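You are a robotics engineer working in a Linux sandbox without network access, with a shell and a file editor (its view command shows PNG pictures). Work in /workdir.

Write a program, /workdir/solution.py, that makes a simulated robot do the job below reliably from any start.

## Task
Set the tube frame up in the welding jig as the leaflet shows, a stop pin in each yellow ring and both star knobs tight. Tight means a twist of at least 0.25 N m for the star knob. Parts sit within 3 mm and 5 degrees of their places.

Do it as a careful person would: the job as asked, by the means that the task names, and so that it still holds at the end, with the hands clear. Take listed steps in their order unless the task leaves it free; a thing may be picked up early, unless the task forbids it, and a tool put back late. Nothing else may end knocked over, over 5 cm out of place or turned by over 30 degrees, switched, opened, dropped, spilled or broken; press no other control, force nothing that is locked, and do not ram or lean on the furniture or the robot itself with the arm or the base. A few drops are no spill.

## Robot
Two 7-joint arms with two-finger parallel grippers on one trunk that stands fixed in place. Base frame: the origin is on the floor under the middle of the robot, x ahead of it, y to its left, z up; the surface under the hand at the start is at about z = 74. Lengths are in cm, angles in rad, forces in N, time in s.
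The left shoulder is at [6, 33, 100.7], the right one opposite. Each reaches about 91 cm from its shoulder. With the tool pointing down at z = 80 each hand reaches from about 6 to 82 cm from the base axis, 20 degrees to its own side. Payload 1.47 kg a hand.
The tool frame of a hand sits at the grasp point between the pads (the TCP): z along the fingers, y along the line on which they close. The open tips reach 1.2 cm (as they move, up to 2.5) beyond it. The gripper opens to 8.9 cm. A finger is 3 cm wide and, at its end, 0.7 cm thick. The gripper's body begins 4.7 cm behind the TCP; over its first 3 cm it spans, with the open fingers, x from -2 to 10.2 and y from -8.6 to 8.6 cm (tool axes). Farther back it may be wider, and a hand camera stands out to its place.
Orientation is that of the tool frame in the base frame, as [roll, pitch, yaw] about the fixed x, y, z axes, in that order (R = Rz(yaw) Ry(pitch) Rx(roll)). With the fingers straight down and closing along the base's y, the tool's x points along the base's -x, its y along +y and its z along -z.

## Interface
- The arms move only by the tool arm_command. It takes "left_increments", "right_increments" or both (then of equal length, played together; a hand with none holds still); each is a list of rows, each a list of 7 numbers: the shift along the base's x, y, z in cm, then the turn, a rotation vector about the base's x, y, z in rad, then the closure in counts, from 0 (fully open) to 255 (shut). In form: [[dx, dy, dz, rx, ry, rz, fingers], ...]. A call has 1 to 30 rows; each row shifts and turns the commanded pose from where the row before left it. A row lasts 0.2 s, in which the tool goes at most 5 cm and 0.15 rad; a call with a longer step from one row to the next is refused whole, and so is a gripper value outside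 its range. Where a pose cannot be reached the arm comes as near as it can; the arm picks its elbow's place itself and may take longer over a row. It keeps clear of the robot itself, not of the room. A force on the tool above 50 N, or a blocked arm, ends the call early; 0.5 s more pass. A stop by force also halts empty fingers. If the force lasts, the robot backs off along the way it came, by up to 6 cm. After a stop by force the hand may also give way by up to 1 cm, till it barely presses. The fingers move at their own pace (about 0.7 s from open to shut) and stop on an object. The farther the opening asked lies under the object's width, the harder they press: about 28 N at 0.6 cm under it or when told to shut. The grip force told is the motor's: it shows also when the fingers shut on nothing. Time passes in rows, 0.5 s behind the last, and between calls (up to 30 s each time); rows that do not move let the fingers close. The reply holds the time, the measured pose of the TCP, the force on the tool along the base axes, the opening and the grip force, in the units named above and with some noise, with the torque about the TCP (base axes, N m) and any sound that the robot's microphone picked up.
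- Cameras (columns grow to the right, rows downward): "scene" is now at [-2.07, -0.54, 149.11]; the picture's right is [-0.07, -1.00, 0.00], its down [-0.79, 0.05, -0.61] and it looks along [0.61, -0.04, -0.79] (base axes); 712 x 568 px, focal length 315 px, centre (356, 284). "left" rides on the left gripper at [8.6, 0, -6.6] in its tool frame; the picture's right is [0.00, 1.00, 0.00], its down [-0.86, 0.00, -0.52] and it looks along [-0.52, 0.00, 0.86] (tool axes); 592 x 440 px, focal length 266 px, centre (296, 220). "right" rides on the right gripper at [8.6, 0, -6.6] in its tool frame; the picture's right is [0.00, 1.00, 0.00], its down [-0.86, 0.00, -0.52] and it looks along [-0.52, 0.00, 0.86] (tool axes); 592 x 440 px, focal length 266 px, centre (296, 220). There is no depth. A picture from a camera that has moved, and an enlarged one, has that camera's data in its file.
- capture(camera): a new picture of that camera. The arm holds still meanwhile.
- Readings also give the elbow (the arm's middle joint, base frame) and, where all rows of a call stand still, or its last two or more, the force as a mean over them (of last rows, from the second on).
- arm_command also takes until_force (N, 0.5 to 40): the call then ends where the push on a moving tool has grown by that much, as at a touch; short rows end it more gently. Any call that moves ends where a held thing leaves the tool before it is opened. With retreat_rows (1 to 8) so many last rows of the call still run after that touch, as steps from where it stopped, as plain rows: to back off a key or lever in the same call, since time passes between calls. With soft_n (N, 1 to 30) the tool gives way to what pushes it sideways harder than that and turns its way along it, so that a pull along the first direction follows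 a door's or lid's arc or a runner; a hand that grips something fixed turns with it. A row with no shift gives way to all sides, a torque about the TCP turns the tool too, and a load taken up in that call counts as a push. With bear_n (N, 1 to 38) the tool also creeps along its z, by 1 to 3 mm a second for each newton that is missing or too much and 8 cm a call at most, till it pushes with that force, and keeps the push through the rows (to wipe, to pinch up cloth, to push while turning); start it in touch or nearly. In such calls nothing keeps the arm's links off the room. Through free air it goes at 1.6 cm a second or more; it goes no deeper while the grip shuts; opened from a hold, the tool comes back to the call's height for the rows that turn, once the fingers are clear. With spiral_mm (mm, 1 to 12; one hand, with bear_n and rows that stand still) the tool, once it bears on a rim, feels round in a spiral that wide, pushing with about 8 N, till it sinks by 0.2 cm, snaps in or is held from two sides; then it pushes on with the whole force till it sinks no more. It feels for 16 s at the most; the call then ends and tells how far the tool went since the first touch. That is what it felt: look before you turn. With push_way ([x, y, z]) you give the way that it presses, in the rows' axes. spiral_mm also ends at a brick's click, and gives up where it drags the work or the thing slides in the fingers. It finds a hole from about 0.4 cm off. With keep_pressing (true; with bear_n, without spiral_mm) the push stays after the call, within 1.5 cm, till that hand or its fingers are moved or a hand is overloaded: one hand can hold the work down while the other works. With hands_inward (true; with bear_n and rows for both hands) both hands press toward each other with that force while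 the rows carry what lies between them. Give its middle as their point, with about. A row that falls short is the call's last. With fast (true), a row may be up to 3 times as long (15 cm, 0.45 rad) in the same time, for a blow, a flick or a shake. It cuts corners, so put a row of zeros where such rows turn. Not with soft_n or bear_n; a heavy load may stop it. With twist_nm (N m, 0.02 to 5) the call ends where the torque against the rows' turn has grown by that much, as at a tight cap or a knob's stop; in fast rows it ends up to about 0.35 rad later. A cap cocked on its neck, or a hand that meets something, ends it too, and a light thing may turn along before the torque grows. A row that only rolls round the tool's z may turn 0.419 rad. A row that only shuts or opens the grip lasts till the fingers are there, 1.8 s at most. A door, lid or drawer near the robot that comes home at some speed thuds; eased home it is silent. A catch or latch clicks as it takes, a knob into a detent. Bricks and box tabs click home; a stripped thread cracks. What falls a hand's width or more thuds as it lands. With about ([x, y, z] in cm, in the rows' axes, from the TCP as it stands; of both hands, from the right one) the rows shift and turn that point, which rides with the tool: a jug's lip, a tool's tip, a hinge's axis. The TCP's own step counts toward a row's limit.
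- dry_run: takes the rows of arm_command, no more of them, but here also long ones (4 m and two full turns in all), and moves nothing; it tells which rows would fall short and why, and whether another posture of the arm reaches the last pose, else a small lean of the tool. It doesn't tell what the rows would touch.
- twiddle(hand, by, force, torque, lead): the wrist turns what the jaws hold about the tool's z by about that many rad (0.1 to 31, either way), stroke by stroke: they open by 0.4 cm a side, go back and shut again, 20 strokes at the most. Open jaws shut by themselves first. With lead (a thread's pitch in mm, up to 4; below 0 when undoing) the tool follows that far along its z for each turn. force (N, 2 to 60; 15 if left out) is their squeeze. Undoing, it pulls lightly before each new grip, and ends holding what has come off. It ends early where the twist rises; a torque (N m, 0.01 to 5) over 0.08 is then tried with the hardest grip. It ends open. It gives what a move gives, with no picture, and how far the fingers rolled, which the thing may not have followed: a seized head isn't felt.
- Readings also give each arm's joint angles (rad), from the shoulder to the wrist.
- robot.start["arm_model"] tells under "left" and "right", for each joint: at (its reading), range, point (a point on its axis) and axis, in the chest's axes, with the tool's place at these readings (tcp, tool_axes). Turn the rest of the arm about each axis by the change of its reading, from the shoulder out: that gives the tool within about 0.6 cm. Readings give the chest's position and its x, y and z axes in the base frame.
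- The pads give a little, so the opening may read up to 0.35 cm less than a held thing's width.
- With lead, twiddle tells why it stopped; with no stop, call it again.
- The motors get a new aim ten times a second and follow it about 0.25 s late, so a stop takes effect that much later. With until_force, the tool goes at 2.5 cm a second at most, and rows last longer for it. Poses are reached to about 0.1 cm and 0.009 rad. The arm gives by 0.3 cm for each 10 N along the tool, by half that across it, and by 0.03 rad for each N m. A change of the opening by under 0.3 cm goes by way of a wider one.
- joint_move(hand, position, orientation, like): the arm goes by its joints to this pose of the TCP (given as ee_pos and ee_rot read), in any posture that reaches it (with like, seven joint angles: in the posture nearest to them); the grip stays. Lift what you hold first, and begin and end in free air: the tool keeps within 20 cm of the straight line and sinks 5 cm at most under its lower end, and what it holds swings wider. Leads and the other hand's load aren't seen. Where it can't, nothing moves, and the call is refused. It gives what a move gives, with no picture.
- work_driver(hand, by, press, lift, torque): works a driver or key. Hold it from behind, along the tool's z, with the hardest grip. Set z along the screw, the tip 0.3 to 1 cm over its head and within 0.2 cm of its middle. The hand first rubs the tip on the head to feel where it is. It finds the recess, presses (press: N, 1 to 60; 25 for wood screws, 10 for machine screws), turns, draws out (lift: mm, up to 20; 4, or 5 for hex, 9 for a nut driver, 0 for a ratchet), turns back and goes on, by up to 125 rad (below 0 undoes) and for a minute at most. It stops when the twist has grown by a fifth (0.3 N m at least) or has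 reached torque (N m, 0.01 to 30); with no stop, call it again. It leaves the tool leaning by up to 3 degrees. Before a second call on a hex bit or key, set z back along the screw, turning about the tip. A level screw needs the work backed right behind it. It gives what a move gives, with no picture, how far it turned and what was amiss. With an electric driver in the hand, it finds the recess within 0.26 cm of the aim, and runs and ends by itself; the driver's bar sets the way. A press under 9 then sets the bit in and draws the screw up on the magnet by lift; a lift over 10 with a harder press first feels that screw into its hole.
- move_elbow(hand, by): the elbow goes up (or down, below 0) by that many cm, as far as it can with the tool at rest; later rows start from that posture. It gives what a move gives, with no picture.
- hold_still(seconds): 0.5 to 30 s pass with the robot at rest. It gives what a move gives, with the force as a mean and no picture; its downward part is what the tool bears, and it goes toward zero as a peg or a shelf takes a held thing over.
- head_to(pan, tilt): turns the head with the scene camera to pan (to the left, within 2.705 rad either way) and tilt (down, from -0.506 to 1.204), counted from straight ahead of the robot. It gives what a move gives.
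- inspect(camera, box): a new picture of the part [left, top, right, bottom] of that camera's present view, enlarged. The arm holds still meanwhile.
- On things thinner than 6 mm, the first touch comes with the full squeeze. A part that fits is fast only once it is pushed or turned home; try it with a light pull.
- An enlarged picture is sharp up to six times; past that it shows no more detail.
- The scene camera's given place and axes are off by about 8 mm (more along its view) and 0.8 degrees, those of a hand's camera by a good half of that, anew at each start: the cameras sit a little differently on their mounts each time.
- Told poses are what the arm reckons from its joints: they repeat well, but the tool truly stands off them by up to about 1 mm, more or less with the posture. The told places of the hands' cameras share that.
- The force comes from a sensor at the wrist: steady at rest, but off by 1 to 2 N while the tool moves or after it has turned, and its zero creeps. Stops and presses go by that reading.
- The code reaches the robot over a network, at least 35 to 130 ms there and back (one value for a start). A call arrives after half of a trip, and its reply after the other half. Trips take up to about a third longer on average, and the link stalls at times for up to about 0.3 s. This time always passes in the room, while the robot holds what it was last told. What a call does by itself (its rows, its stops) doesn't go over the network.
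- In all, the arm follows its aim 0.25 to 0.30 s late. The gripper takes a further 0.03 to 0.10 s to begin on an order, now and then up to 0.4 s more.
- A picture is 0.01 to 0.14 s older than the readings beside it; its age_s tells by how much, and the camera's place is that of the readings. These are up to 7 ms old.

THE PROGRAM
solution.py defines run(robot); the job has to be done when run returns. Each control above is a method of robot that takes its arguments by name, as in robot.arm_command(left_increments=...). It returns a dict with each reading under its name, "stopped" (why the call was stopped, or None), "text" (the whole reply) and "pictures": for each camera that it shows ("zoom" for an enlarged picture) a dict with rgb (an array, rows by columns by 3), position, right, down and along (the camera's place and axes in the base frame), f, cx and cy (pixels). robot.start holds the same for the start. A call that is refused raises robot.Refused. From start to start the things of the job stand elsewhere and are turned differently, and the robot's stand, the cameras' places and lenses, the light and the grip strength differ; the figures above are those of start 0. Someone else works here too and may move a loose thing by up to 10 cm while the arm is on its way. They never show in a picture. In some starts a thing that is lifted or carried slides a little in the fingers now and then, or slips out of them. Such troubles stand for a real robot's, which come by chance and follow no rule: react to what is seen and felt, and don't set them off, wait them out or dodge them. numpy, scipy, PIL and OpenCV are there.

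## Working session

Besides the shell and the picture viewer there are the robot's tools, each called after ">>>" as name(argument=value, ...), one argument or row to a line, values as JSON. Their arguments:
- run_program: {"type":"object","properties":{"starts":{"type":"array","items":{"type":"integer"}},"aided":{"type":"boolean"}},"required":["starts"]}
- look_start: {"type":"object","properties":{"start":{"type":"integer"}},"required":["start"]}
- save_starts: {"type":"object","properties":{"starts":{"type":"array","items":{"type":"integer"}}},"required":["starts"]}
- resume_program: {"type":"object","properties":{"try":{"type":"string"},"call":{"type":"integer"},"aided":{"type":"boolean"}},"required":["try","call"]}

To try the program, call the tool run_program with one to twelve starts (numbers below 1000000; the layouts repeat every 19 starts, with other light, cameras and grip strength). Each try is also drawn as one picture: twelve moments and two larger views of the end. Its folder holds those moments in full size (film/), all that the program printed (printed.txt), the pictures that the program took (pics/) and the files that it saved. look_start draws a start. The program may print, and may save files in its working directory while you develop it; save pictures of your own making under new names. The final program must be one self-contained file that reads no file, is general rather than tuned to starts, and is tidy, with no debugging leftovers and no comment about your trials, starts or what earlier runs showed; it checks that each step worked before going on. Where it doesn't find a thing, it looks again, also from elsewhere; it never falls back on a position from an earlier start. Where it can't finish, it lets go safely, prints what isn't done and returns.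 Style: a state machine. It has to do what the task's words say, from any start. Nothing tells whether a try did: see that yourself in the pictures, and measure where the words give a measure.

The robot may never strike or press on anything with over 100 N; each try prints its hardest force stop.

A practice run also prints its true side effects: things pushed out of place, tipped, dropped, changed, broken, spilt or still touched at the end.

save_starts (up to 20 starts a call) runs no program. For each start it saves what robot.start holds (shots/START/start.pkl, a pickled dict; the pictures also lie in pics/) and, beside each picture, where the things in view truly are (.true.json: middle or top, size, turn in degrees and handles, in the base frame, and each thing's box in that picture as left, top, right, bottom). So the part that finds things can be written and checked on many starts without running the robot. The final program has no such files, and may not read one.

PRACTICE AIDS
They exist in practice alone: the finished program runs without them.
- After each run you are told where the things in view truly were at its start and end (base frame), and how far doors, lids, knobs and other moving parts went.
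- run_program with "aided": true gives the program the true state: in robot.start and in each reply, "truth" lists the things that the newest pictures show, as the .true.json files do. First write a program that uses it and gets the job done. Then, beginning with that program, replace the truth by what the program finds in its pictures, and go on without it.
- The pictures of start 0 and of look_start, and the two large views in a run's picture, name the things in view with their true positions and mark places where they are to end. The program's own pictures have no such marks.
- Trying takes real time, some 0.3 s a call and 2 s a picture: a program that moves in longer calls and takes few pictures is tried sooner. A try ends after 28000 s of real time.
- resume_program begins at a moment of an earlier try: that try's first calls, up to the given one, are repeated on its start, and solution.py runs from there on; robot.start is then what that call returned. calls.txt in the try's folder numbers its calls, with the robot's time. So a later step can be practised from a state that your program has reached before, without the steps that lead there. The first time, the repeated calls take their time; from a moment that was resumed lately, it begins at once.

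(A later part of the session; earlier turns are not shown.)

```bash
cd /workdir && cat src/e_find.py
```

```text
PLACE_TOLERANCE = 0.24
ANGLE_TOLERANCE = 0.06


@dataclass(eq=False)
class Thing:
    kind: Kind
    pose: np.ndarray
    support: float = 1.0
    tight: bool = False

    def nearest_alike(self, pose):
        """That pose, turned in the way that needs the least turning from this one and looks the same."""
        if self.kind in (PIN, KNOB):
            return pose_at(pose[:3, 3], turn_between(self.pose[:3, 2], pose[:3, 2]) @ self.pose[:3, :3])
        alike = [pose @ pose_at(0, symmetry) for symmetry in self.kind.symmetries]
        return min(alike, key=lambda other: angle_between(self.pose, other))

    def sits_at(self, place):
        off = self.pose[:3, 3] - place[:3, 3]
        if self.kind is KNOB:
            return np.hypot(*off[:2]) < 0.4 and -0.4 < off[2] < 1.3 and self.pose[2, 2] > 0.98
        slant = np.arccos(min(self.pose[2, 2], 1)) if self.kind is PIN else angle_between(self.pose, self.nearest_alike(place))
        return np.linalg.norm(off) < PLACE_TOLERANCE and slant < ANGLE_TOLERANCE

    @property
    def placed(self):
        return any(map(self.sits_at, self.kind.places))

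    @property
    def solids(self):
        return self.kind.shape.solids(self.pose)


def on_bench(points, margin):
    low, high = np.transpose([TABLE_X, TABLE_Y])
    return ((points[..., :2] > low + margin) & (points[..., :2] < high - margin)).all(-1)


def solids_of(things):
    return BOLTED_DOWN + [hull for thing in things for hull in thing.solids]


class Terrain:
    """The height of whatever stands on the bench, as a map."""

    CELL = 0.125
    CORNER = np.array([-50.0, -80.0])
    SIZE = np.array([840, 1280])

    def __init__(self, solids):
        self.maps = {0: np.full(self.SIZE, TABLE, np.float32)}
        for hull in solids:
            low, high = self.cell(hull.low), self.cell(hull.high) + 1
            spots = np.moveaxis(np.mgrid[low[0]:high[0], low[1]:high[1]], 0, -1) * self.CELL + self.CORNER
            outline = np.zeros(high - low, np.uint8)
            corners = ((hull.corners[:, :2] - self.CORNER) / self.CELL - low)[:, ::-1]
            cv2.fillConvexPoly(outline, cv2.convexHull(corners.round().astype(np.int32)), 1)
            roof = hull.planes[hull.planes[:, 2] > 0.05]
            top = np.minimum(((spots @ roof[:, :2].T + roof[:, 3]) / -roof[:, 2]).min(2), hull.high[2])
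            patch = self.maps[0][low[0]:high[0], low[1]:high[1]]
            np.maximum(patch, np.where(outline, top, TABLE), out=patch)

    def cell(self, points):
        return np.clip((points[..., :2] - self.CORNER) / self.CELL + 0.5, 0, self.SIZE - 1).astype(int)

    def height(self, points, margin=0.0):
        """The greatest height within margin of each point."""
        cells = round(margin / self.CELL)
        if cells not in self.maps:
            known = max(k for k in self.maps if k < cells)
            disc = cv2.getStructuringElement(cv2.MORPH_ELLIPSE, (2 * (cells - known) + 1,) * 2)
            self.maps[cells] = cv2.dilate(self.maps[known], disc)
        return self.maps[cells][tuple(np.moveaxis(self.cell(points), -1, 0))]


def on_edges(view, shape, rotation, spots, count):
    """How well count points of the outline lie on edges, with the shape at each of the spots."""
    middle = spots.mean(0)
    points, tangents, weights = shape.outline(pose_at(middle, rotation), view.eye)
    chosen = np.searchsorted(weights.cumsum(), (np.arange(count) + 0.5) / count * weights.sum())
    normals = view.project_edges(points[chosen], tangents[chosen])[1]
    layers = np.round(heading(normals) / np.pi * DIRECTIONS).astype(int) % DIRECTIONS
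    return view.lookup(view.edge_maps, spots[:, None] + (points[chosen] - middle), layers).mean(1) / 255


def lies_square(kind, pose):
    """Whether the thing rests on a flat face, so that only its place and yaw are open."""
    upright = abs(pose[2, :3]) > 0.9995
    return upright[2] if kind in (PIN, KNOB) else upright.any()


def resting_moves(kind, pose, span):
    spin = min(span / kind.shape.radius, 0.35)
    if lies_square(kind, pose):
        return freedoms([span * X, span * Y], [] if kind is PIN else [spin * Z])
    return free_moves(kind, pose, span)


def free_moves(kind, pose, span):
    spin = min(span / kind.shape.radius, 0.35)
    if kind in (PIN, KNOB):
        return freedoms(span * np.diag([1, 1, 0.6]), spin * pose[:3, :2 if kind is PIN else 3].T)
    return freedoms(span * np.diag([1, 1, 0.6]), pose[:3, :3].T * [[min(span / 3, 0.3)], [spin], [spin]])


def merit(kind, match):
    """A match's support, less for a pose that is half hidden or had more ways to fit."""
    return match.support * min(1.0, 0.55 + 0.75 * match.seen) - (0 if lies_square(kind, match.pose) else 0.05)


def can_rest(kind, pose, terrain):
    """Whether the pose is clear of other things and, if it leans, has one to lean on."""
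    core = carry(pose, 0.8 * kind.shape.points[::5])
    leaning = kind is PIN and 0.35 < pose[2, 2] < 0.99
    propped = terrain.height(carry(pose, kind.spine[0]), 1.5) > core[:, 2].min() + 0.6
    return np.mean(core[:, 2] < terrain.height(core) - 0.3) < 0.03 and (propped or not leaning)


def knob_on_stud(place, views, solids):
    """The best match of a knob at any spin and any height on the stud of that place."""
    moves = freedoms([0.1 * X, 0.1 * Y, 0.5 * Z], [0.2 * Z])
    starts = [nudged(place, np.r_[height * Z, spin * Z]) for height in (0.1, 0.8) for spin in np.arange(5) * ROUND / 25]
    return max((fit(KNOB.shape, start, views, moves, solids) for start in starts), key=lambda match: match.support)


def crown_of(kind, rotation):
    return kind.spine @ rotation.T + Z * kind.rise


class Search:
    """Finds things in one view; what has been found is not found again."""

    def __init__(self, view, known, phantoms=()):
        self.view, self.phantoms, self.things = view, phantoms, []
        bench = np.mgrid[TABLE_X[0]:TABLE_X[1], TABLE_Y[0]:TABLE_Y[1], TABLE:TABLE + 1].reshape(3, -1).T
        tones = view.lookup(view.tones, bench[view.shows(bench, solids_of(known))])
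        self.wood = np.median(tones, 0) if len(tones) else np.zeros(3)
        self.unclaimed = np.ones(view.rgb.shape[:2], np.uint8)
        for thing in known:
            self.claim(thing)

    def claim(self, thing):
        self.things.append(thing)
        for hull in thing.solids if thing.kind in ORDER else []:
            outline = cv2.convexHull(np.clip(self.view.project(hull.corners), -2e4, 2e4).astype(np.int32))
            cv2.fillConvexPoly(self.unclaimed, outline, 0)

    def find(self, kind, count):
        """The best matches of that kind, count at the most."""
        view, solids = self.view, solids_of(self.things)
        terrain = Terrain(solids)
        coloured = cv2.inRange(view.tones, self.wood + kind.colour[0], self.wood + kind.colour[1]) & self.unclaimed
        poses = list(itertools.islice(self.guesses(kind, coloured, terrain, solids), 10 + 14 * count))
        if kind is PIN:
            holes = [(*hole, SEAT) for hole in HOLES]
            holes += [carry(t.pose, (*hole, 0)) for t in self.things if t.kind is RACK for hole in RACK_HOLES]
            poses += [pose_at(hole) for hole in holes if view.lookup(coloured, hole + crown_of(PIN, FLAT)).all()]
        elif kind is not KNOB:
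            poses += [place for place in kind.places if view.lookup(coloured, carry(place, crown_of(kind, FLAT))).mean() > 0.5]
        matches = [fit(kind.shape, pose, [view], resting_moves(kind, pose, 0.4), solids) for pose in poses]
        if kind is KNOB:
            matches += [knob_on_stud(place, [view], solids) for place in kind.places
                        if view.lookup(coloured, carry(place, crown_of(kind, FLAT))).mean() > 0.5]
        found = []
        for match in sorted(matches, key=lambda match: -merit(kind, match)):
            crown = match.pose[:3, 3] + crown_of(kind, match.pose[:3, :3])
            in_sight = view.lookup(self.unclaimed, crown) & view.shows(crown, solids)
            disproved = any(t.kind is kind and apart(t.pose, match.pose) < 0.6 for t in self.phantoms)
            if len(found) < count and merit(kind, match) > 0.33 and in_sight.mean() > 0.6 and not disproved:
                found.append(Thing(kind, match.pose, merit(kind, match)))
                self.claim(found[-1])
        return found

    def guesses(self, kind, coloured, terrain, solids):
        """Distinct resting poses with the kind's colour on top and edges round them, the best first."""
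        floor = np.mgrid[TABLE_X[0]:TABLE_X[1] - 5:0.25, TABLE_Y[0]:TABLE_Y[1]:0.25, 0:1].reshape(3, -1).T
        floor[:, 2] = terrain.height(floor)
        floor = floor[(floor[:, 2] < 4) & (terrain.height(floor, 0.5) < floor[:, 2] + 0.5)]
        nearby = cv2.dilate(coloured, np.ones((25, 25), np.uint8))
        ranked = []
        for index, (rest, period) in enumerate(kind.rests):
            spots = floor + Z * kind.shape.drop(rest)
            top = Z * crown_of(kind, rest)[:, 2].mean()
            spots = spots[self.view.lookup(nearby, spots + top) > 0]
            spots = spots[self.view.shows(spots + top, solids)]
            ranked += [(score, (index, yaw // 1.2), pose) for score, yaw, pose in self.sweep(kind, rest, period, spots, coloured)]
        given = {}
        for _, family, pose in sorted(ranked, key=lambda entry: -entry[0]):
            if all(apart(pose, other) > 1.2 for other in given.setdefault(family, [])) and can_rest(kind, pose, terrain):
                given[family].append(pose)
                yield pose

    def sweep(self, kind, rest, period, spots, coloured):
        view = self.view
        patches = (spots[:, :2] // 16) @ (1, 100)
        for patch in np.unique(patches):
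            near = spots[patches == patch]
            for yaw in np.arange(-period / 2, period / 2 + 1e-6, 0.5 / kind.shape.radius):
                rotation = turn(Z * yaw) @ rest
                crown = crown_of(kind, rotation)
                left = near[view.lookup(coloured, near + crown[0]) > 0]
                left = left[view.lookup(coloured, left[:, None] + crown).mean(1) > 0.7]
                if len(left):
                    left = left[np.argsort(-on_edges(view, kind.shape, rotation, left, 20))[:60]]
                    scores = on_edges(view, kind.shape, rotation, left, 80)
                    while scores.max() > 0.3:
                        best = left[scores.argmax()]
                        yield scores.max(), yaw, pose_at(best, rotation)
                        scores[np.linalg.norm(left - best, axis=1) < 1.0] = 0
```

```bash
cd /workdir && cat src/f_hand.py src/g_plan.py
```

```text
# --------------------------------------------------------------------------
# The hand, and the ways in which it can hold each part
# --------------------------------------------------------------------------

FULL_OPENING = 8.89
PAD = 1.6            # half a pad's width
WRIST_BACK = 24.7    # from the TCP back along the tool to the wrist's offset
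WRIST_OFFSET = 7.6
ARM_LENGTH = 64.2    # from the shoulder to the wrist, nearly stretched
MAX_SPIN = 2.8
MAX_LEAN = 1.1
CAMERA_ON_TOOL = pose_at((8.6, 0, -6.6), unit([(0, 1, 0), (-0.86, 0, -0.52), (-0.52, 0, 0.86)]).T)


def finger_tip(opening):
    """How far the tips reach beyond the TCP."""
    return np.sqrt(5.5 ** 2 - (opening / 2 - 0.893) ** 2) - 3.004


def along_edges(lofts, step):
    edges = [edge[:2] for loft in lofts for edge in Shape.edges(loft)]
    points = [np.linspace(a, b, int(np.linalg.norm(b - a) / step) + 2) for a, b in edges]
    return np.unique(np.concatenate(points).round(3), axis=0)


class HandModel:
    """The gripper at one opening, in the tool's frame."""

    def __init__(self, opening):
        half, tip = opening / 2, finger_tip(opening)
        pad = block((-PAD, PAD), (half, half + 0.7), (tip - 3.9, tip))
        backing = np.r_[block((-0.9, 0.9), (half, half + 1.35), (tip - 3.9, tip - 1.6)),
                        block((-0.9, 0.9), (half, half + 0.8), [tip - 1.0])]
        links = np.r_[block((-1.9, 1.9), (1.0, 5.8 + 0.65 * half), (-9.0, tip - 6.8)),
                      block((-1.7, 1.7), (half, half + 2.3), [tip - 3.9])]
        palm = np.r_[block((-3.8, 3.8), (-5.3, 5.3), (-13, -8)), block((-2.3, 3.2), (-5.3, 5.3), [-4.7])]
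        plug = block((-5.7, -3), (-2.5, 2.5), (-12, -8))
        camera = block((7.2, 11.3), (-1.7, 1.7), (-11, -6))
        wrist = lathe([(-27, 5.5), (-12, 4.8)], 10)
        pads, backings, links = ([loft, loft * (-1, -1, 1)] for loft in (pad, backing, links))
        fingers = along_edges(pads + backings, 0.75)
        self.fingers = fingers[fingers[:, 2] > tip - 3.3]
        self.body = np.r_[along_edges(links + [palm, plug, camera], 2.6), along_edges([wrist], 5.5)]
        self.jaws = [Hull.around(loft) for loft in pads + backings + links]
        self.bulk = [Hull.around(loft) for loft in (palm, plug, camera, wrist)]


@lru_cache(maxsize=None)
def hand_model(opening):
    return HandModel(opening)


@dataclass
class Grasps:
    """Tool poses in a part's frame, with what speaks against each."""

    poses: np.ndarray
    costs: np.ndarray
    width: float

    @classmethod
    def listed(cls, entries, width):
        """From (yaw, tilt, point of the part, its place across the pad, its depth behind the tips, cost)."""
        poses = [pose_at(point, tool_axes(yaw, tilt)) @ pose_at((-across, 0, depth - finger_tip(width)))
                 for yaw, tilt, point, across, depth, _ in entries]
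        return cls(np.array(poses), np.array([entry[-1] for entry in entries]), width)

    @classmethod
    def for_round(cls, yaws, tilts, point, width):
        seats = [(0, 1.1), (0, 0.7), (0, 0.35)]
        seats += [(side * across, depth) for side in (1, -1) for across, depth in ((0.5, 0.9), (0.4, 0.35), (0.8, 0.5), (1.25, 0.7))]
        return cls.listed([(yaw, tilt, point, across, depth, abs(across) + 2 * (1.1 - depth) ** 2 + 4 * abs(np.sin(2 * yaw)))
                           for yaw in np.radians(yaws) for tilt in np.radians(tilts) for across, depth in seats], width)

    @classmethod
    def for_long(cls, offsets, lows):
        """Across a tube or bar, with the pads' lowest corner so low under its middle."""
        return cls.listed([(yaw, tilt, offset * X, 0, (low - PAD * abs(np.sin(tilt))) / np.cos(tilt),
                            (offset / 4) ** 2 + 4 * (lows[0] - low))
                           for yaw in (0, np.pi) for tilt in np.radians([-30, -15, 0, 15, 25, 35, 45, 55])
                           for offset in offsets for low in lows], TUBE)


GRASPS = {
    PIN: Grasps.for_round([0], [*range(-135, 136, 15), 22, 37, 52, -52, 78, -78], 0.6 * Z, 2.4),
    LONG: Grasps.for_long([0, 2.5, -2.5, 5, -5, 7.5, -7.5, 9.7, -9.7], [0.9, 0.3, -0.25]),
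    SHORT: Grasps.for_long([0, 1.5, -1.5, 3, -3, 4.5, -4.5], [0.9, 0.3, -0.25]),
    CROSS: Grasps.for_long([0, 1.7, 3.4, 4.3], [0.9, 0.3, -0.25]),
    CLAMP: Grasps.for_long([0, 2, 4, 7], [0.36]),
    KNOB: Grasps.for_round([90, -90, 78, -78, 102, -102], [-45, -15, 0, 15, 25, 35, 45, 55, 62, 90, -90, 135, -135], 0 * Z, 4.3),
}


def placed_by(poses, points):
    return np.swapaxes(poses[:, :3, :3] @ points.T, 1, 2) + poses[:, None, :3, 3]


def posture(tools, shoulder):
    """For tool poses: the way out from the shoulder, the tool's lean as a level vector, and its spin."""
    outward = unit((tools[..., :3, 3] - shoulder) * (1, 1, 0))
    side, ahead = tools[..., :3, 0], tools[..., :3, 2]
    level_side = side + ahead * side[..., 2:] / np.maximum(1 - ahead[..., 2:], 1e-6)
    lean = unit(ahead * (1, 1, 0)) * np.arccos(np.clip(-ahead[..., 2:], -1, 1))
    return outward, lean, wrap(heading(level_side) - heading(outward))


def wrist_of(tools, shoulder):
    ahead = tools[..., :3, 2]
    back = tools[..., :3, 3] - WRIST_BACK * ahead
    return back - WRIST_OFFSET * unit(np.cross(ahead, np.cross(Z, back - shoulder)))


def strain(tools, shoulder):
    """How awkward each tool pose is for the arm; infinite where it is out of reach."""
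    outward, lean, spin = posture(tools, shoulder)
    forward, sideways = (lean * outward).sum(-1), np.cross(outward, lean)[..., 2]
    wrist = wrist_of(tools, shoulder) - shoulder
    stretch, out = np.linalg.norm(wrist, axis=-1), np.linalg.norm(wrist[..., :2], axis=-1)
    cost = (np.where(forward > 0, 1.6, 3.0) * forward ** 2 + 4 * sideways ** 2 + 0.1 * spin ** 2
            + (np.maximum(stretch - 60, 0) / 3) ** 2 + (np.maximum(30 - out, 0) / 8) ** 2)
    possible = ((stretch < ARM_LENGTH) & (out > 15) & (abs(spin) < MAX_SPIN) & (np.hypot(forward, sideways) < MAX_LEAN)
                & (abs(tools[..., 2, 1]) < 0.45))
    return np.where(possible, cost + 8 * abs(tools[..., 2, 1]), np.inf)


def crowding(tools, opening, terrain, shoulder):
    """How near each tool pose brings the hand to other things; infinite where it touches."""
    hand = hand_model(opening)
    cost = np.zeros(len(tools))
    fingers = placed_by(tools, hand.fingers)
    for margin, price in ((0.125, np.inf), (0.25, 2.0), (0.5, 1.0), (1.0, 0.4)):
        cost += np.where((fingers[..., 2] < terrain.height(fingers, margin) + 0.2).any(1), price, 0)
    free = np.isfinite(cost)
    forearm = wrist_of(tools[free], shoulder)[:, None] + ring_of(3.5, -5.5, 6)
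    body = np.concatenate([placed_by(tools[free], hand.body), forearm], 1)
    for margin, price in ((0.5, np.inf), (1.0, 1.0), (2.0, 0.3)):
        cost[free] += np.where((body[..., 2] < terrain.height(body, margin) + margin).any(1), price, 0)
    return cost

# --------------------------------------------------------------------------
# Choosing what to move, and how
# --------------------------------------------------------------------------

LET_GO = {PIN: 0.8, KNOB: 0.75}  # how far over its seat a part may be let go
RELAY_PRICE = 3.5
OPENING_SLACKS = ((1.6, 0.0), (0.9, 0.5), (0.5, 1.5))  # wider than the part by, price


@dataclass
class Holds:
    """For each of a kind's grasps, the best way for one arm to take it at one pose."""

    costs: np.ndarray
    tools: np.ndarray
    openings: np.ndarray

    @classmethod
    def at(cls, kind, pose, terrain, arm):
        grasps = GRASPS[kind]
        alike = np.array([pose @ pose_at(0, symmetry) for symmetry in kind.symmetries])
        tools = alike[:, None] @ grasps.poses
        costs = np.repeat(arm.strain(tools)[None], len(OPENING_SLACKS), 0)
        within = np.isfinite(costs[0])
        for layer, (slack, price) in zip(costs, OPENING_SLACKS):
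            crowded = crowding(tools[within], grasps.width + slack, terrain, arm.shoulder)
            layer[within] += price + crowded
            layer[~within] = np.inf
            within[within] = crowded > 0.5
        each = np.arange(len(grasps.costs))
        slack, symmetry = np.unravel_index(costs.reshape(-1, len(each)).argmin(0), costs.shape[:2])
        return cls(costs[slack, symmetry, each], tools[symmetry, each], grasps.width + np.array(OPENING_SLACKS)[slack, 0])


@dataclass
class Move:
    """One part taken by one arm at the tool pose pick and let go at put."""

    cost: float = np.inf
    part: Thing = None
    arm: "Arm" = None
    pick: np.ndarray = None
    put: np.ndarray = None
    openings: tuple = ()
    final: bool = False
    stop: np.ndarray = None

    @property
    def goal(self):
        return self.put @ inverse(self.pick) @ self.part.pose


def cheapest(moves):
    return min(moves, key=lambda move: move.cost, default=Move())


def levelled(kind, pose):
    """A pin's pose spun about its own axis so that its y is level."""
    if kind is not PIN:
        return pose
    axis = pose[:3, 2]
    lean = np.arccos(np.clip(axis[2], -1, 1))
    return pose_at(pose[:3, 3], turn(Z * heading(axis) * (np.sin(lean) > 0.01)) @ turn(Y * lean))


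def free_spot(kind, rotation, terrain, arms):
    """The pose of a part so turned on free bench between the arms, or None."""
    between = (-20, np.mean([arm.shoulder[1] for arm in arms]), TABLE)
    spots = np.mgrid[-31:-16:1.0, -40:41:1.0, TABLE:TABLE + 1].reshape(3, -1).T
    spots = spots[np.argsort(np.linalg.norm((spots - between) * (1.5, 1, 1), axis=1))]
    under = spots[:, None] + kind.shape.points[::7] @ rotation.T
    crowded = sum(((terrain.height(under, margin) > TABLE) | ~on_bench(under, margin)).any(1) for margin in (1.0, 2.0, 4.0))
    return pose_at(spots[crowded.argmin()] + Z * kind.shape.drop(rotation), rotation) if crowded.min() < 3 else None


class Planner:
    """Plans for one arrangement of the things; the favourite arm, if any, has first call."""

    def __init__(self, things, arms, used_stops=(), favourite=None):
        self.things, self.arms, self.used_stops, self.favourite = things, arms, used_stops, favourite
        self.terrains, self.known = {}, {}

    def terrain(self, without=None):
        if without not in self.terrains:
            self.terrains[without] = Terrain(solids_of(t for t in self.things if t is not without))
        return self.terrains[without]

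    def holds(self, part, pose, arm):
        without = part if apart(part.pose, pose) < 2 * part.kind.shape.radius + 3 else None
        key = part.kind, pose.tobytes(), arm, without
            self.known[key] = Holds.at(part.kind, levelled(part.kind, pose), self.terrain(without), arm)

    def move(self, part, start, goal, final=False):
        moves = []
        for arm in self.arms:
            take, leave = self.holds(part, start, arm), self.holds(part, goal, arm)
            costs = GRASPS[part.kind].costs + take.costs + leave.costs + 0.3 * arm.parked + 30 * max(0.5 - part.support, 0)
            if self.favourite and arm is not self.favourite and start is part.pose:
                costs += 3.0
            best = costs.argmin()
            moves.append(Move(costs[best], part, arm, take.tools[best], leave.tools[best],
                              (take.openings[best], leave.openings[best]), final))
        return cheapest(moves)

    def lay_bys(self, kind):
        """Poses in which a part can be put down and taken afresh."""
        rotations = [FLAT] * (kind in (PIN, KNOB))
        if kind is not KNOB:
            rotations += products(spins(Z, 8), [turn(Y * np.pi / 2) if kind is PIN else FLAT])
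        for rotation in rotations:
            spot = free_spot(kind, rotation, self.terrain(), self.arms)
            if spot is not None:
                yield spot

    def covered(self, part):
        """Whether another part lies on this one."""
        top = carry(part.pose, 0.8 * part.kind.shape.points) + 0.7 * Z
        return any(t.pose[2, 3] > part.pose[2, 3] + 1 and (hull.distance(top) < 0).any()
                   for t in self.things if t.kind in ORDER for hull in t.solids)

    def toward(self, part, start, place, relays=2):
        """The first of the moves that take the part to its place, with the cost of them all."""
        moves = [self.move(part, start, shifted(place, Z * LET_GO.get(part.kind, 0)), final=True)]
        if relays and moves[0].cost > RELAY_PRICE + 1:
            for stop in self.stops(part.kind):
                first = self.move(part, start, shifted(stop, Z * LET_GO[PIN] * (stop[2, 2] < 0.5)))
                price = RELAY_PRICE * (1 + sum(angle_between(stop, used) < 0.1 for used in self.used_stops))
                if first.cost + price < cheapest(moves).cost:
                    onward = self.toward(part, stop, place, relays - 1)
                    moves.append(replace(first, cost=first.cost + price + onward.cost, stop=stop))
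        return cheapest(moves)

    def stops(self, kind):
            self.known[kind] = list(self.lay_bys(kind))
        return self.known[kind]

    def next_move(self, parts, places):
        """Share the parts out among the places, and begin with the easiest."""
        moves = [[self.toward(part, part.pose, place) for place in places] for part in parts]
        pairs = linear_sum_assignment([[min(move.cost, 1e3) for move in row] for row in moves])
        return cheapest(moves[i][j] for i, j in zip(*pairs))

    def shove(self, part, places):
        """The cheapest push along the bench after which the part can be taken."""
        shape, moves = part.kind.shape, []
        core = carry(part.pose, shape.points[::3] * (1, 0.8, 0.8))
        azimuth = 0.0 if part.kind in (PIN, KNOB) else heading(part.pose[:3, 0])
        for way in ring_of(1.0, 0, 8 if part.kind in (PIN, KNOB) else 4) @ turn(Z * azimuth).T:
            for distance in (3.0, 6.0, 10.0, 15.0, 20.0):
                swept = core + np.arange(0.5, distance + 0.5, 0.5)[:, None, None] * way
                end = shifted(part.pose, distance * way)
                if (swept[..., 2] < self.terrain(part).height(swept)).any() or not on_bench(swept, 3.0).all():
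                    break
                push = cheapest(self.push(part, way, distance, arm) for arm in self.arms)
                if push.cost < cheapest(moves).cost:
                    later = Thing(part.kind, end)
                    planner = Planner([later if t is part else t for t in self.things], self.arms)
                    moves.append(replace(push, cost=push.cost + 0.2 * distance + planner.next_move([later], places).cost))
        return cheapest(moves)

    def push(self, part, way, distance, arm):
        """Where the fingers come down behind the part, and where they end."""
        body = carry(part.pose, part.kind.shape.points) - part.pose[:3, 3]
        across = np.cross(Z, way)
        opening = 4.0 if np.ptp(body @ across) > 8 else 0.0
        rear = part.pose[:3, 3] + way * (body @ way).min() + Z * (body[:, 2].min() + min(np.ptp(body[:, 2]), TUBE) / 2)
        ways = []
        for yaw, tilt in itertools.product(np.arange(0, 4, 2 if opening else 1) * np.pi / 2, (0, 0.3, 0.55, 0.7, 0.8, 0.9)):
            axes = tool_axes(heading(way) + yaw, tilt)
            tips = hand_model(opening).fingers @ axes.T
            tips = tips[tips[:, 2] < tips[:, 2].min() + 0.1]
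            touching = rear - (tips @ way).max() * way - tips[:, 2].min() * Z
            ways += [(pose_at(touching + aside * across - back * way, axes), back, 2 * abs(aside) + 0.3 * back)
                     for back in (0.7, 1.2, 1.7, 2.3, 3.0) for aside in (0, 0.5, -0.5, 1, -1)]
        starts, backs, prices = map(np.array, zip(*ways))
        costs = prices + crowding(starts, opening, self.terrain(), arm.shoulder) + arm.strain(starts)
        ends = starts.copy()
        for _ in range(12):
            ends[:, :3, 3] += np.outer(backs + distance, way) / 12
            costs += (crowding(ends, opening, self.terrain(part), arm.shoulder) + arm.strain(ends)) / 12
        best = costs.argmin()
        return Move(costs[best], part, arm, starts[best], ends[best], (opening, opening))
```

```bash
cd /workdir && cat src/h_arm.py
```

```text
# --------------------------------------------------------------------------
# The robot
# --------------------------------------------------------------------------


class Setback(Exception):
    """A step did not turn out as planned."""


class Link:
    """Makes the robot's calls and keeps its latest readings."""

    def __init__(self, robot):
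        self.robot, self.readings = robot, dict(robot.start)

    def call(self, control, **arguments):
        try:
            reply = getattr(self.robot, control)(**arguments)
        except self.robot.Refused as refusal:
            raise Setback(f"{control} was refused: {refusal}") from refusal
        self.readings.update(reply)
        return reply

    def picture(self, camera, box=None):
        if box is None:
            return self.call("capture", camera=camera)["pictures"][camera]
        return self.call("inspect", camera=camera, box=np.round(box).astype(int).tolist())["pictures"]["zoom"]


def paced(poses, step):
    """One pose for each row of a move through these poses that starts and ends gently."""
    twists = [twist_between(a, b) for a, b in itertools.pairwise(poses)]
    marks = np.cumsum([0] + [max(np.linalg.norm(t[:3]) / step, np.linalg.norm(t[3:]) / 0.14, 1e-6) for t in twists])
    count = int(marks[-1]) + (3 if marks[-1] > 0.4 else 1)
    speeds = np.minimum(np.minimum(np.arange(count) + 1, count - np.arange(count)), 3)
    places = np.interp(speeds.cumsum() / speeds.sum() * marks[-1], marks, np.arange(len(marks))) * (1 - 1e-9)
    return [nudged(poses[int(place)], place % 1 * twists[int(place)]) for place in places]


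class Arm:
    """One arm with its gripper and camera; poses are in the jig's frame."""

    def __init__(self, link, name):
        self.link, self.name, self.side = link, name, 1 if name == "left" else -1
        self.mount, self.frame, self.usual_frame = np.zeros(6), np.eye(4), np.eye(4)
        self.lens = link.readings["pictures"][name]
        self.opening, self.parked, self.shunned = FULL_OPENING, False, []

    def reading(self, name):
        return self.link.readings[f"{self.name}_{name}"]

    @property
    def told(self):
        return pose_at(self.reading("ee_pos"), Rotation.from_euler("xyz", self.reading("ee_rot")).as_matrix())

    @property
    def pose(self):
        return self.frame @ self.told

    @property
    def shoulder(self):
        return carry(self.usual_frame, np.add(self.link.readings["chest position"], (6, 33 * self.side, 0)))

    @property
    def model(self):
        return hand_model(round(self.reading("width"), 1))

    def strain(self, tools):
        """As strain, and dearer round the poses at which something went wrong."""
        cost = strain(tools, self.shoulder)
        for pose in self.shunned:
            unlike = np.linalg.norm((tools - pose)[..., :3, :] / (0.5, 0.5, 0.5, 2.0), axis=(-2, -1))
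            cost = cost + 4 * np.exp(-unlike ** 2)
        return cost

    def follow(self, poses, **options):
        """Go through the poses, one a row; gives why that ended early, or None."""
        back = self.frame[:3, :3]
        closure = round(255 * (1 - min(self.opening / FULL_OPENING, 1)))
        rows = [(twist_between(a, b).reshape(2, 3) @ back).round(5).ravel().tolist() + [closure]
                for a, b in itertools.pairwise([self.pose, *poses])]
        for first in range(0, len(rows), 30):
            reply = self.link.call("arm_command", **{f"{self.name}_increments": rows[first:first + 30]}, **options)
            if reply["stopped"]:
                trace("stopped", reply["stopped"], self.reading("ft_force"), twist_between(poses[-1], self.pose))
                return reply["stopped"]
        return None

    def go(self, *legs, step=4.5):
        """Move freely along each list of poses in turn."""
        poses = [self.pose]
        for leg in legs:
            poses += paced([poses[-1], *leg], step)
        stopped = self.follow(poses[1:] + poses[-1:] * 2)
        if stopped:
            raise Setback(f"the {self.name} arm was stopped: {stopped}")
        if apart(self.pose, poses[-1]) > 0.7 or angle_between(self.pose, poses[-1]) > 0.06:
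            trace("short", twist_between(poses[-1], self.pose), self.reading("joint angles"))
            self.shunned.append(poses[-1])
            raise Setback(f"the {self.name} arm fell short")

    def settle(self, pose):
        """Close in on a pose nearby."""
        for leeway in (1, 1.5, 2):
            if apart(self.pose, pose) > 0.04 * leeway or angle_between(self.pose, pose) > 0.004 * leeway:
                self.go([pose], step=2.0)
        trace("settled", twist_between(pose, self.pose) * [1, 1, 1, 57, 57, 57])

    def feel(self, poses, force, step=0.45):
        """Move slowly till the push has grown by force; gives how far short of the end that was."""
        self.follow(paced([self.pose, *poses], step) + poses[-1:], until_force=force)
        return apart(self.pose, poses[-1])

    def set_fingers(self, opening):
        self.opening = opening
        self.follow([self.pose] * 3)
        return self.reading("width")

    def travel(self, goal, terrain, load=np.zeros((0, 3)), land=True):
        """Go over whatever is in the way, no higher than it takes; load is points in the tool's frame."""
        hands = self.model, hand_model(round(max(self.opening, self.reading("width")), 1))
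        points = np.concatenate([load] + [np.r_[hand.fingers, hand.body] for hand in hands])
        start, routes = self.pose, []
        (_, lean0, spin0), (_, lean1, spin1) = posture(start, self.shoulder), posture(goal, self.shoulder)
        length = apart(start, goal) + 12 * (abs(spin1 - spin0) + np.linalg.norm(lean1 - lean0))
        shares = np.linspace(0, 1, int(length / 1.5) + 2)
        for bulge in (0, 0.15, 0.3):
            poses = []
            for share in shares:
                position = (1 - share) * start[:3, 3] + share * goal[:3, 3] - X * bulge * length * np.sin(np.pi * share)
                yaw = heading(position - self.shoulder) + spin0 + share * (spin1 - spin0)
                poses.append(pose_at(position, turn(np.cross(lean0 + share * (lean1 - lean0), Z)) @ tool_axes(yaw)))
            poses = np.array(poses)
            swept = placed_by(poses, points)
            needs = np.maximum((terrain.height(swept, 1.75) + 1.5 - swept[..., 2]).max(1), 0)
            poses[:, 2, 3] += (needs - 0.6 * length * abs(shares - shares[:, None])).max(1)
            routes.append((needs.max() + 12 * bulge + np.minimum(strain(poses, self.shoulder), 30).mean(), list(poses)))
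        route = min(routes, key=lambda entry: entry[0])[1]
        trace("travel", self.name, goal[:3, 3], "top", max(p[2, 3] for p in route), "ends", route[0][2, 3] - start[2, 3], route[-1][2, 3] - goal[2, 3])
        self.go(route[:1], route[1:], *[[goal]] * land, step=3.5 if len(load) else 4.5)
        trace("joints", self.reading("joint angles"), self.reading("elbow"))

    def swing(self, position, joints):
        self.link.call("joint_move", hand=self.name, position=position, orientation=[np.pi, 0.0, 0.0], like=joints)
        if np.linalg.norm(self.told[:3, 3] - position) > 3:
            raise Setback(f"the {self.name} arm did not get to its waiting place")

    def park(self):
        """Lift the hand out of the other arm's way and out of the scene camera's view."""
        if not self.parked:
            self.swing([27.0, 42.0 * self.side, 123.0], [-0.4, -0.64, 0.0, 1.82, 0.0, 1.97, -0.4])
            self.parked = True

    def unpark(self):
        self.parked = False
        self.swing([60.0, 27.0 * self.side, 101.0], [0.1, 0.15, 0.0, 1.7, 0.0, 1.3, 0.1])

    @property
    def ready_pose(self):
        return self.frame @ pose_at((60.0, 27.0 * self.side, 101.0), tool_axes(0))

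    @property
    def contorted(self):
        return np.abs(self.reading("joint angles"))[[0, 2, 4]].max() > 1.7

    def look(self, points=None, margin=3.0):
        """A view from the hand, enlarged round the points if there are any."""
        box = None if points is None else self.view_of(self.lens).box_around(points, margin)
        return self.view_of(self.link.picture(self.name, box))

    def view_of(self, picture):
        """The picture as taken from where the tool now is."""
        placed = dict(zip(("right", "down", "along", "position"), (self.told @ CAMERA_ON_TOOL)[:3].T))
        return View(picture | placed, self.mount, self.frame, [hull.at(self.pose) for hull in self.model.jaws])

    def sight_jig(self, view, centre, solids):
        """Tie the arm's frame afresh to the holes that show round centre; gives the view in that frame."""
        moves = freedoms(0.3 * np.eye(3), np.diag([0.004, 0.004, 0.008]))
        moves[:, :3] -= np.cross(moves[:, 3:], centre)
        match = fit(PLATE_FACE, np.eye(4), [view], moves, solids)
        trace("jig", carry(match.pose, centre) - centre, 57 * rotvec_of(match.pose[:3, :3]), match.support, match.seen)
        if match.support > 0.35:
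            self.frame = inverse(match.pose) @ self.frame
        return self.view_of(view.picture)


class Head:
    """The scene camera."""

    def __init__(self, link):
        self.link, self.mount, self.frame = link, np.zeros(6), np.eye(4)
        self.lens = link.readings["pictures"]["scene"]

    def view_of(self, picture, screens=()):
        return View(picture, self.mount, self.frame, screens)

    def look(self, points, margin=3.0, arm=None):
        screens = [hull.at(arm.pose) for hull in arm.model.jaws + arm.model.bulk] if arm else []
        return self.view_of(self.link.picture("scene", self.view_of(self.lens).box_around(points, margin)), screens)

    def panorama(self):
        """The whole bench, put together from enlarged pictures."""
        whole = self.view_of(self.lens)
        bench = np.mgrid[TABLE_X[0]:TABLE_X[1], TABLE_Y[0]:TABLE_Y[1] + 1, TABLE:2:4].reshape(3, -1).T
        pixels = whole.project(bench[whole.frames(bench, 0)])
        size = np.round(whole.size * max(whole.f / 1450, 1 / 6))

        def starts(values, span):
            return np.linspace(values.min(), values.max() - span, int(np.ptp(values) // (span - 4)) + 1)

        tiles = []
        for top in starts(pixels[:, 1], size[1]):
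            for left in starts(pixels[abs(pixels[:, 1] - top - size[1] / 2) < size[1] / 2, 0], size[0]):
                corner = np.clip(np.round((left, top)), 0, whole.size - size)
                tiles.append(self.link.picture("scene", np.r_[corner, corner + size]))
        return self.view_of(stitched(tiles))
```

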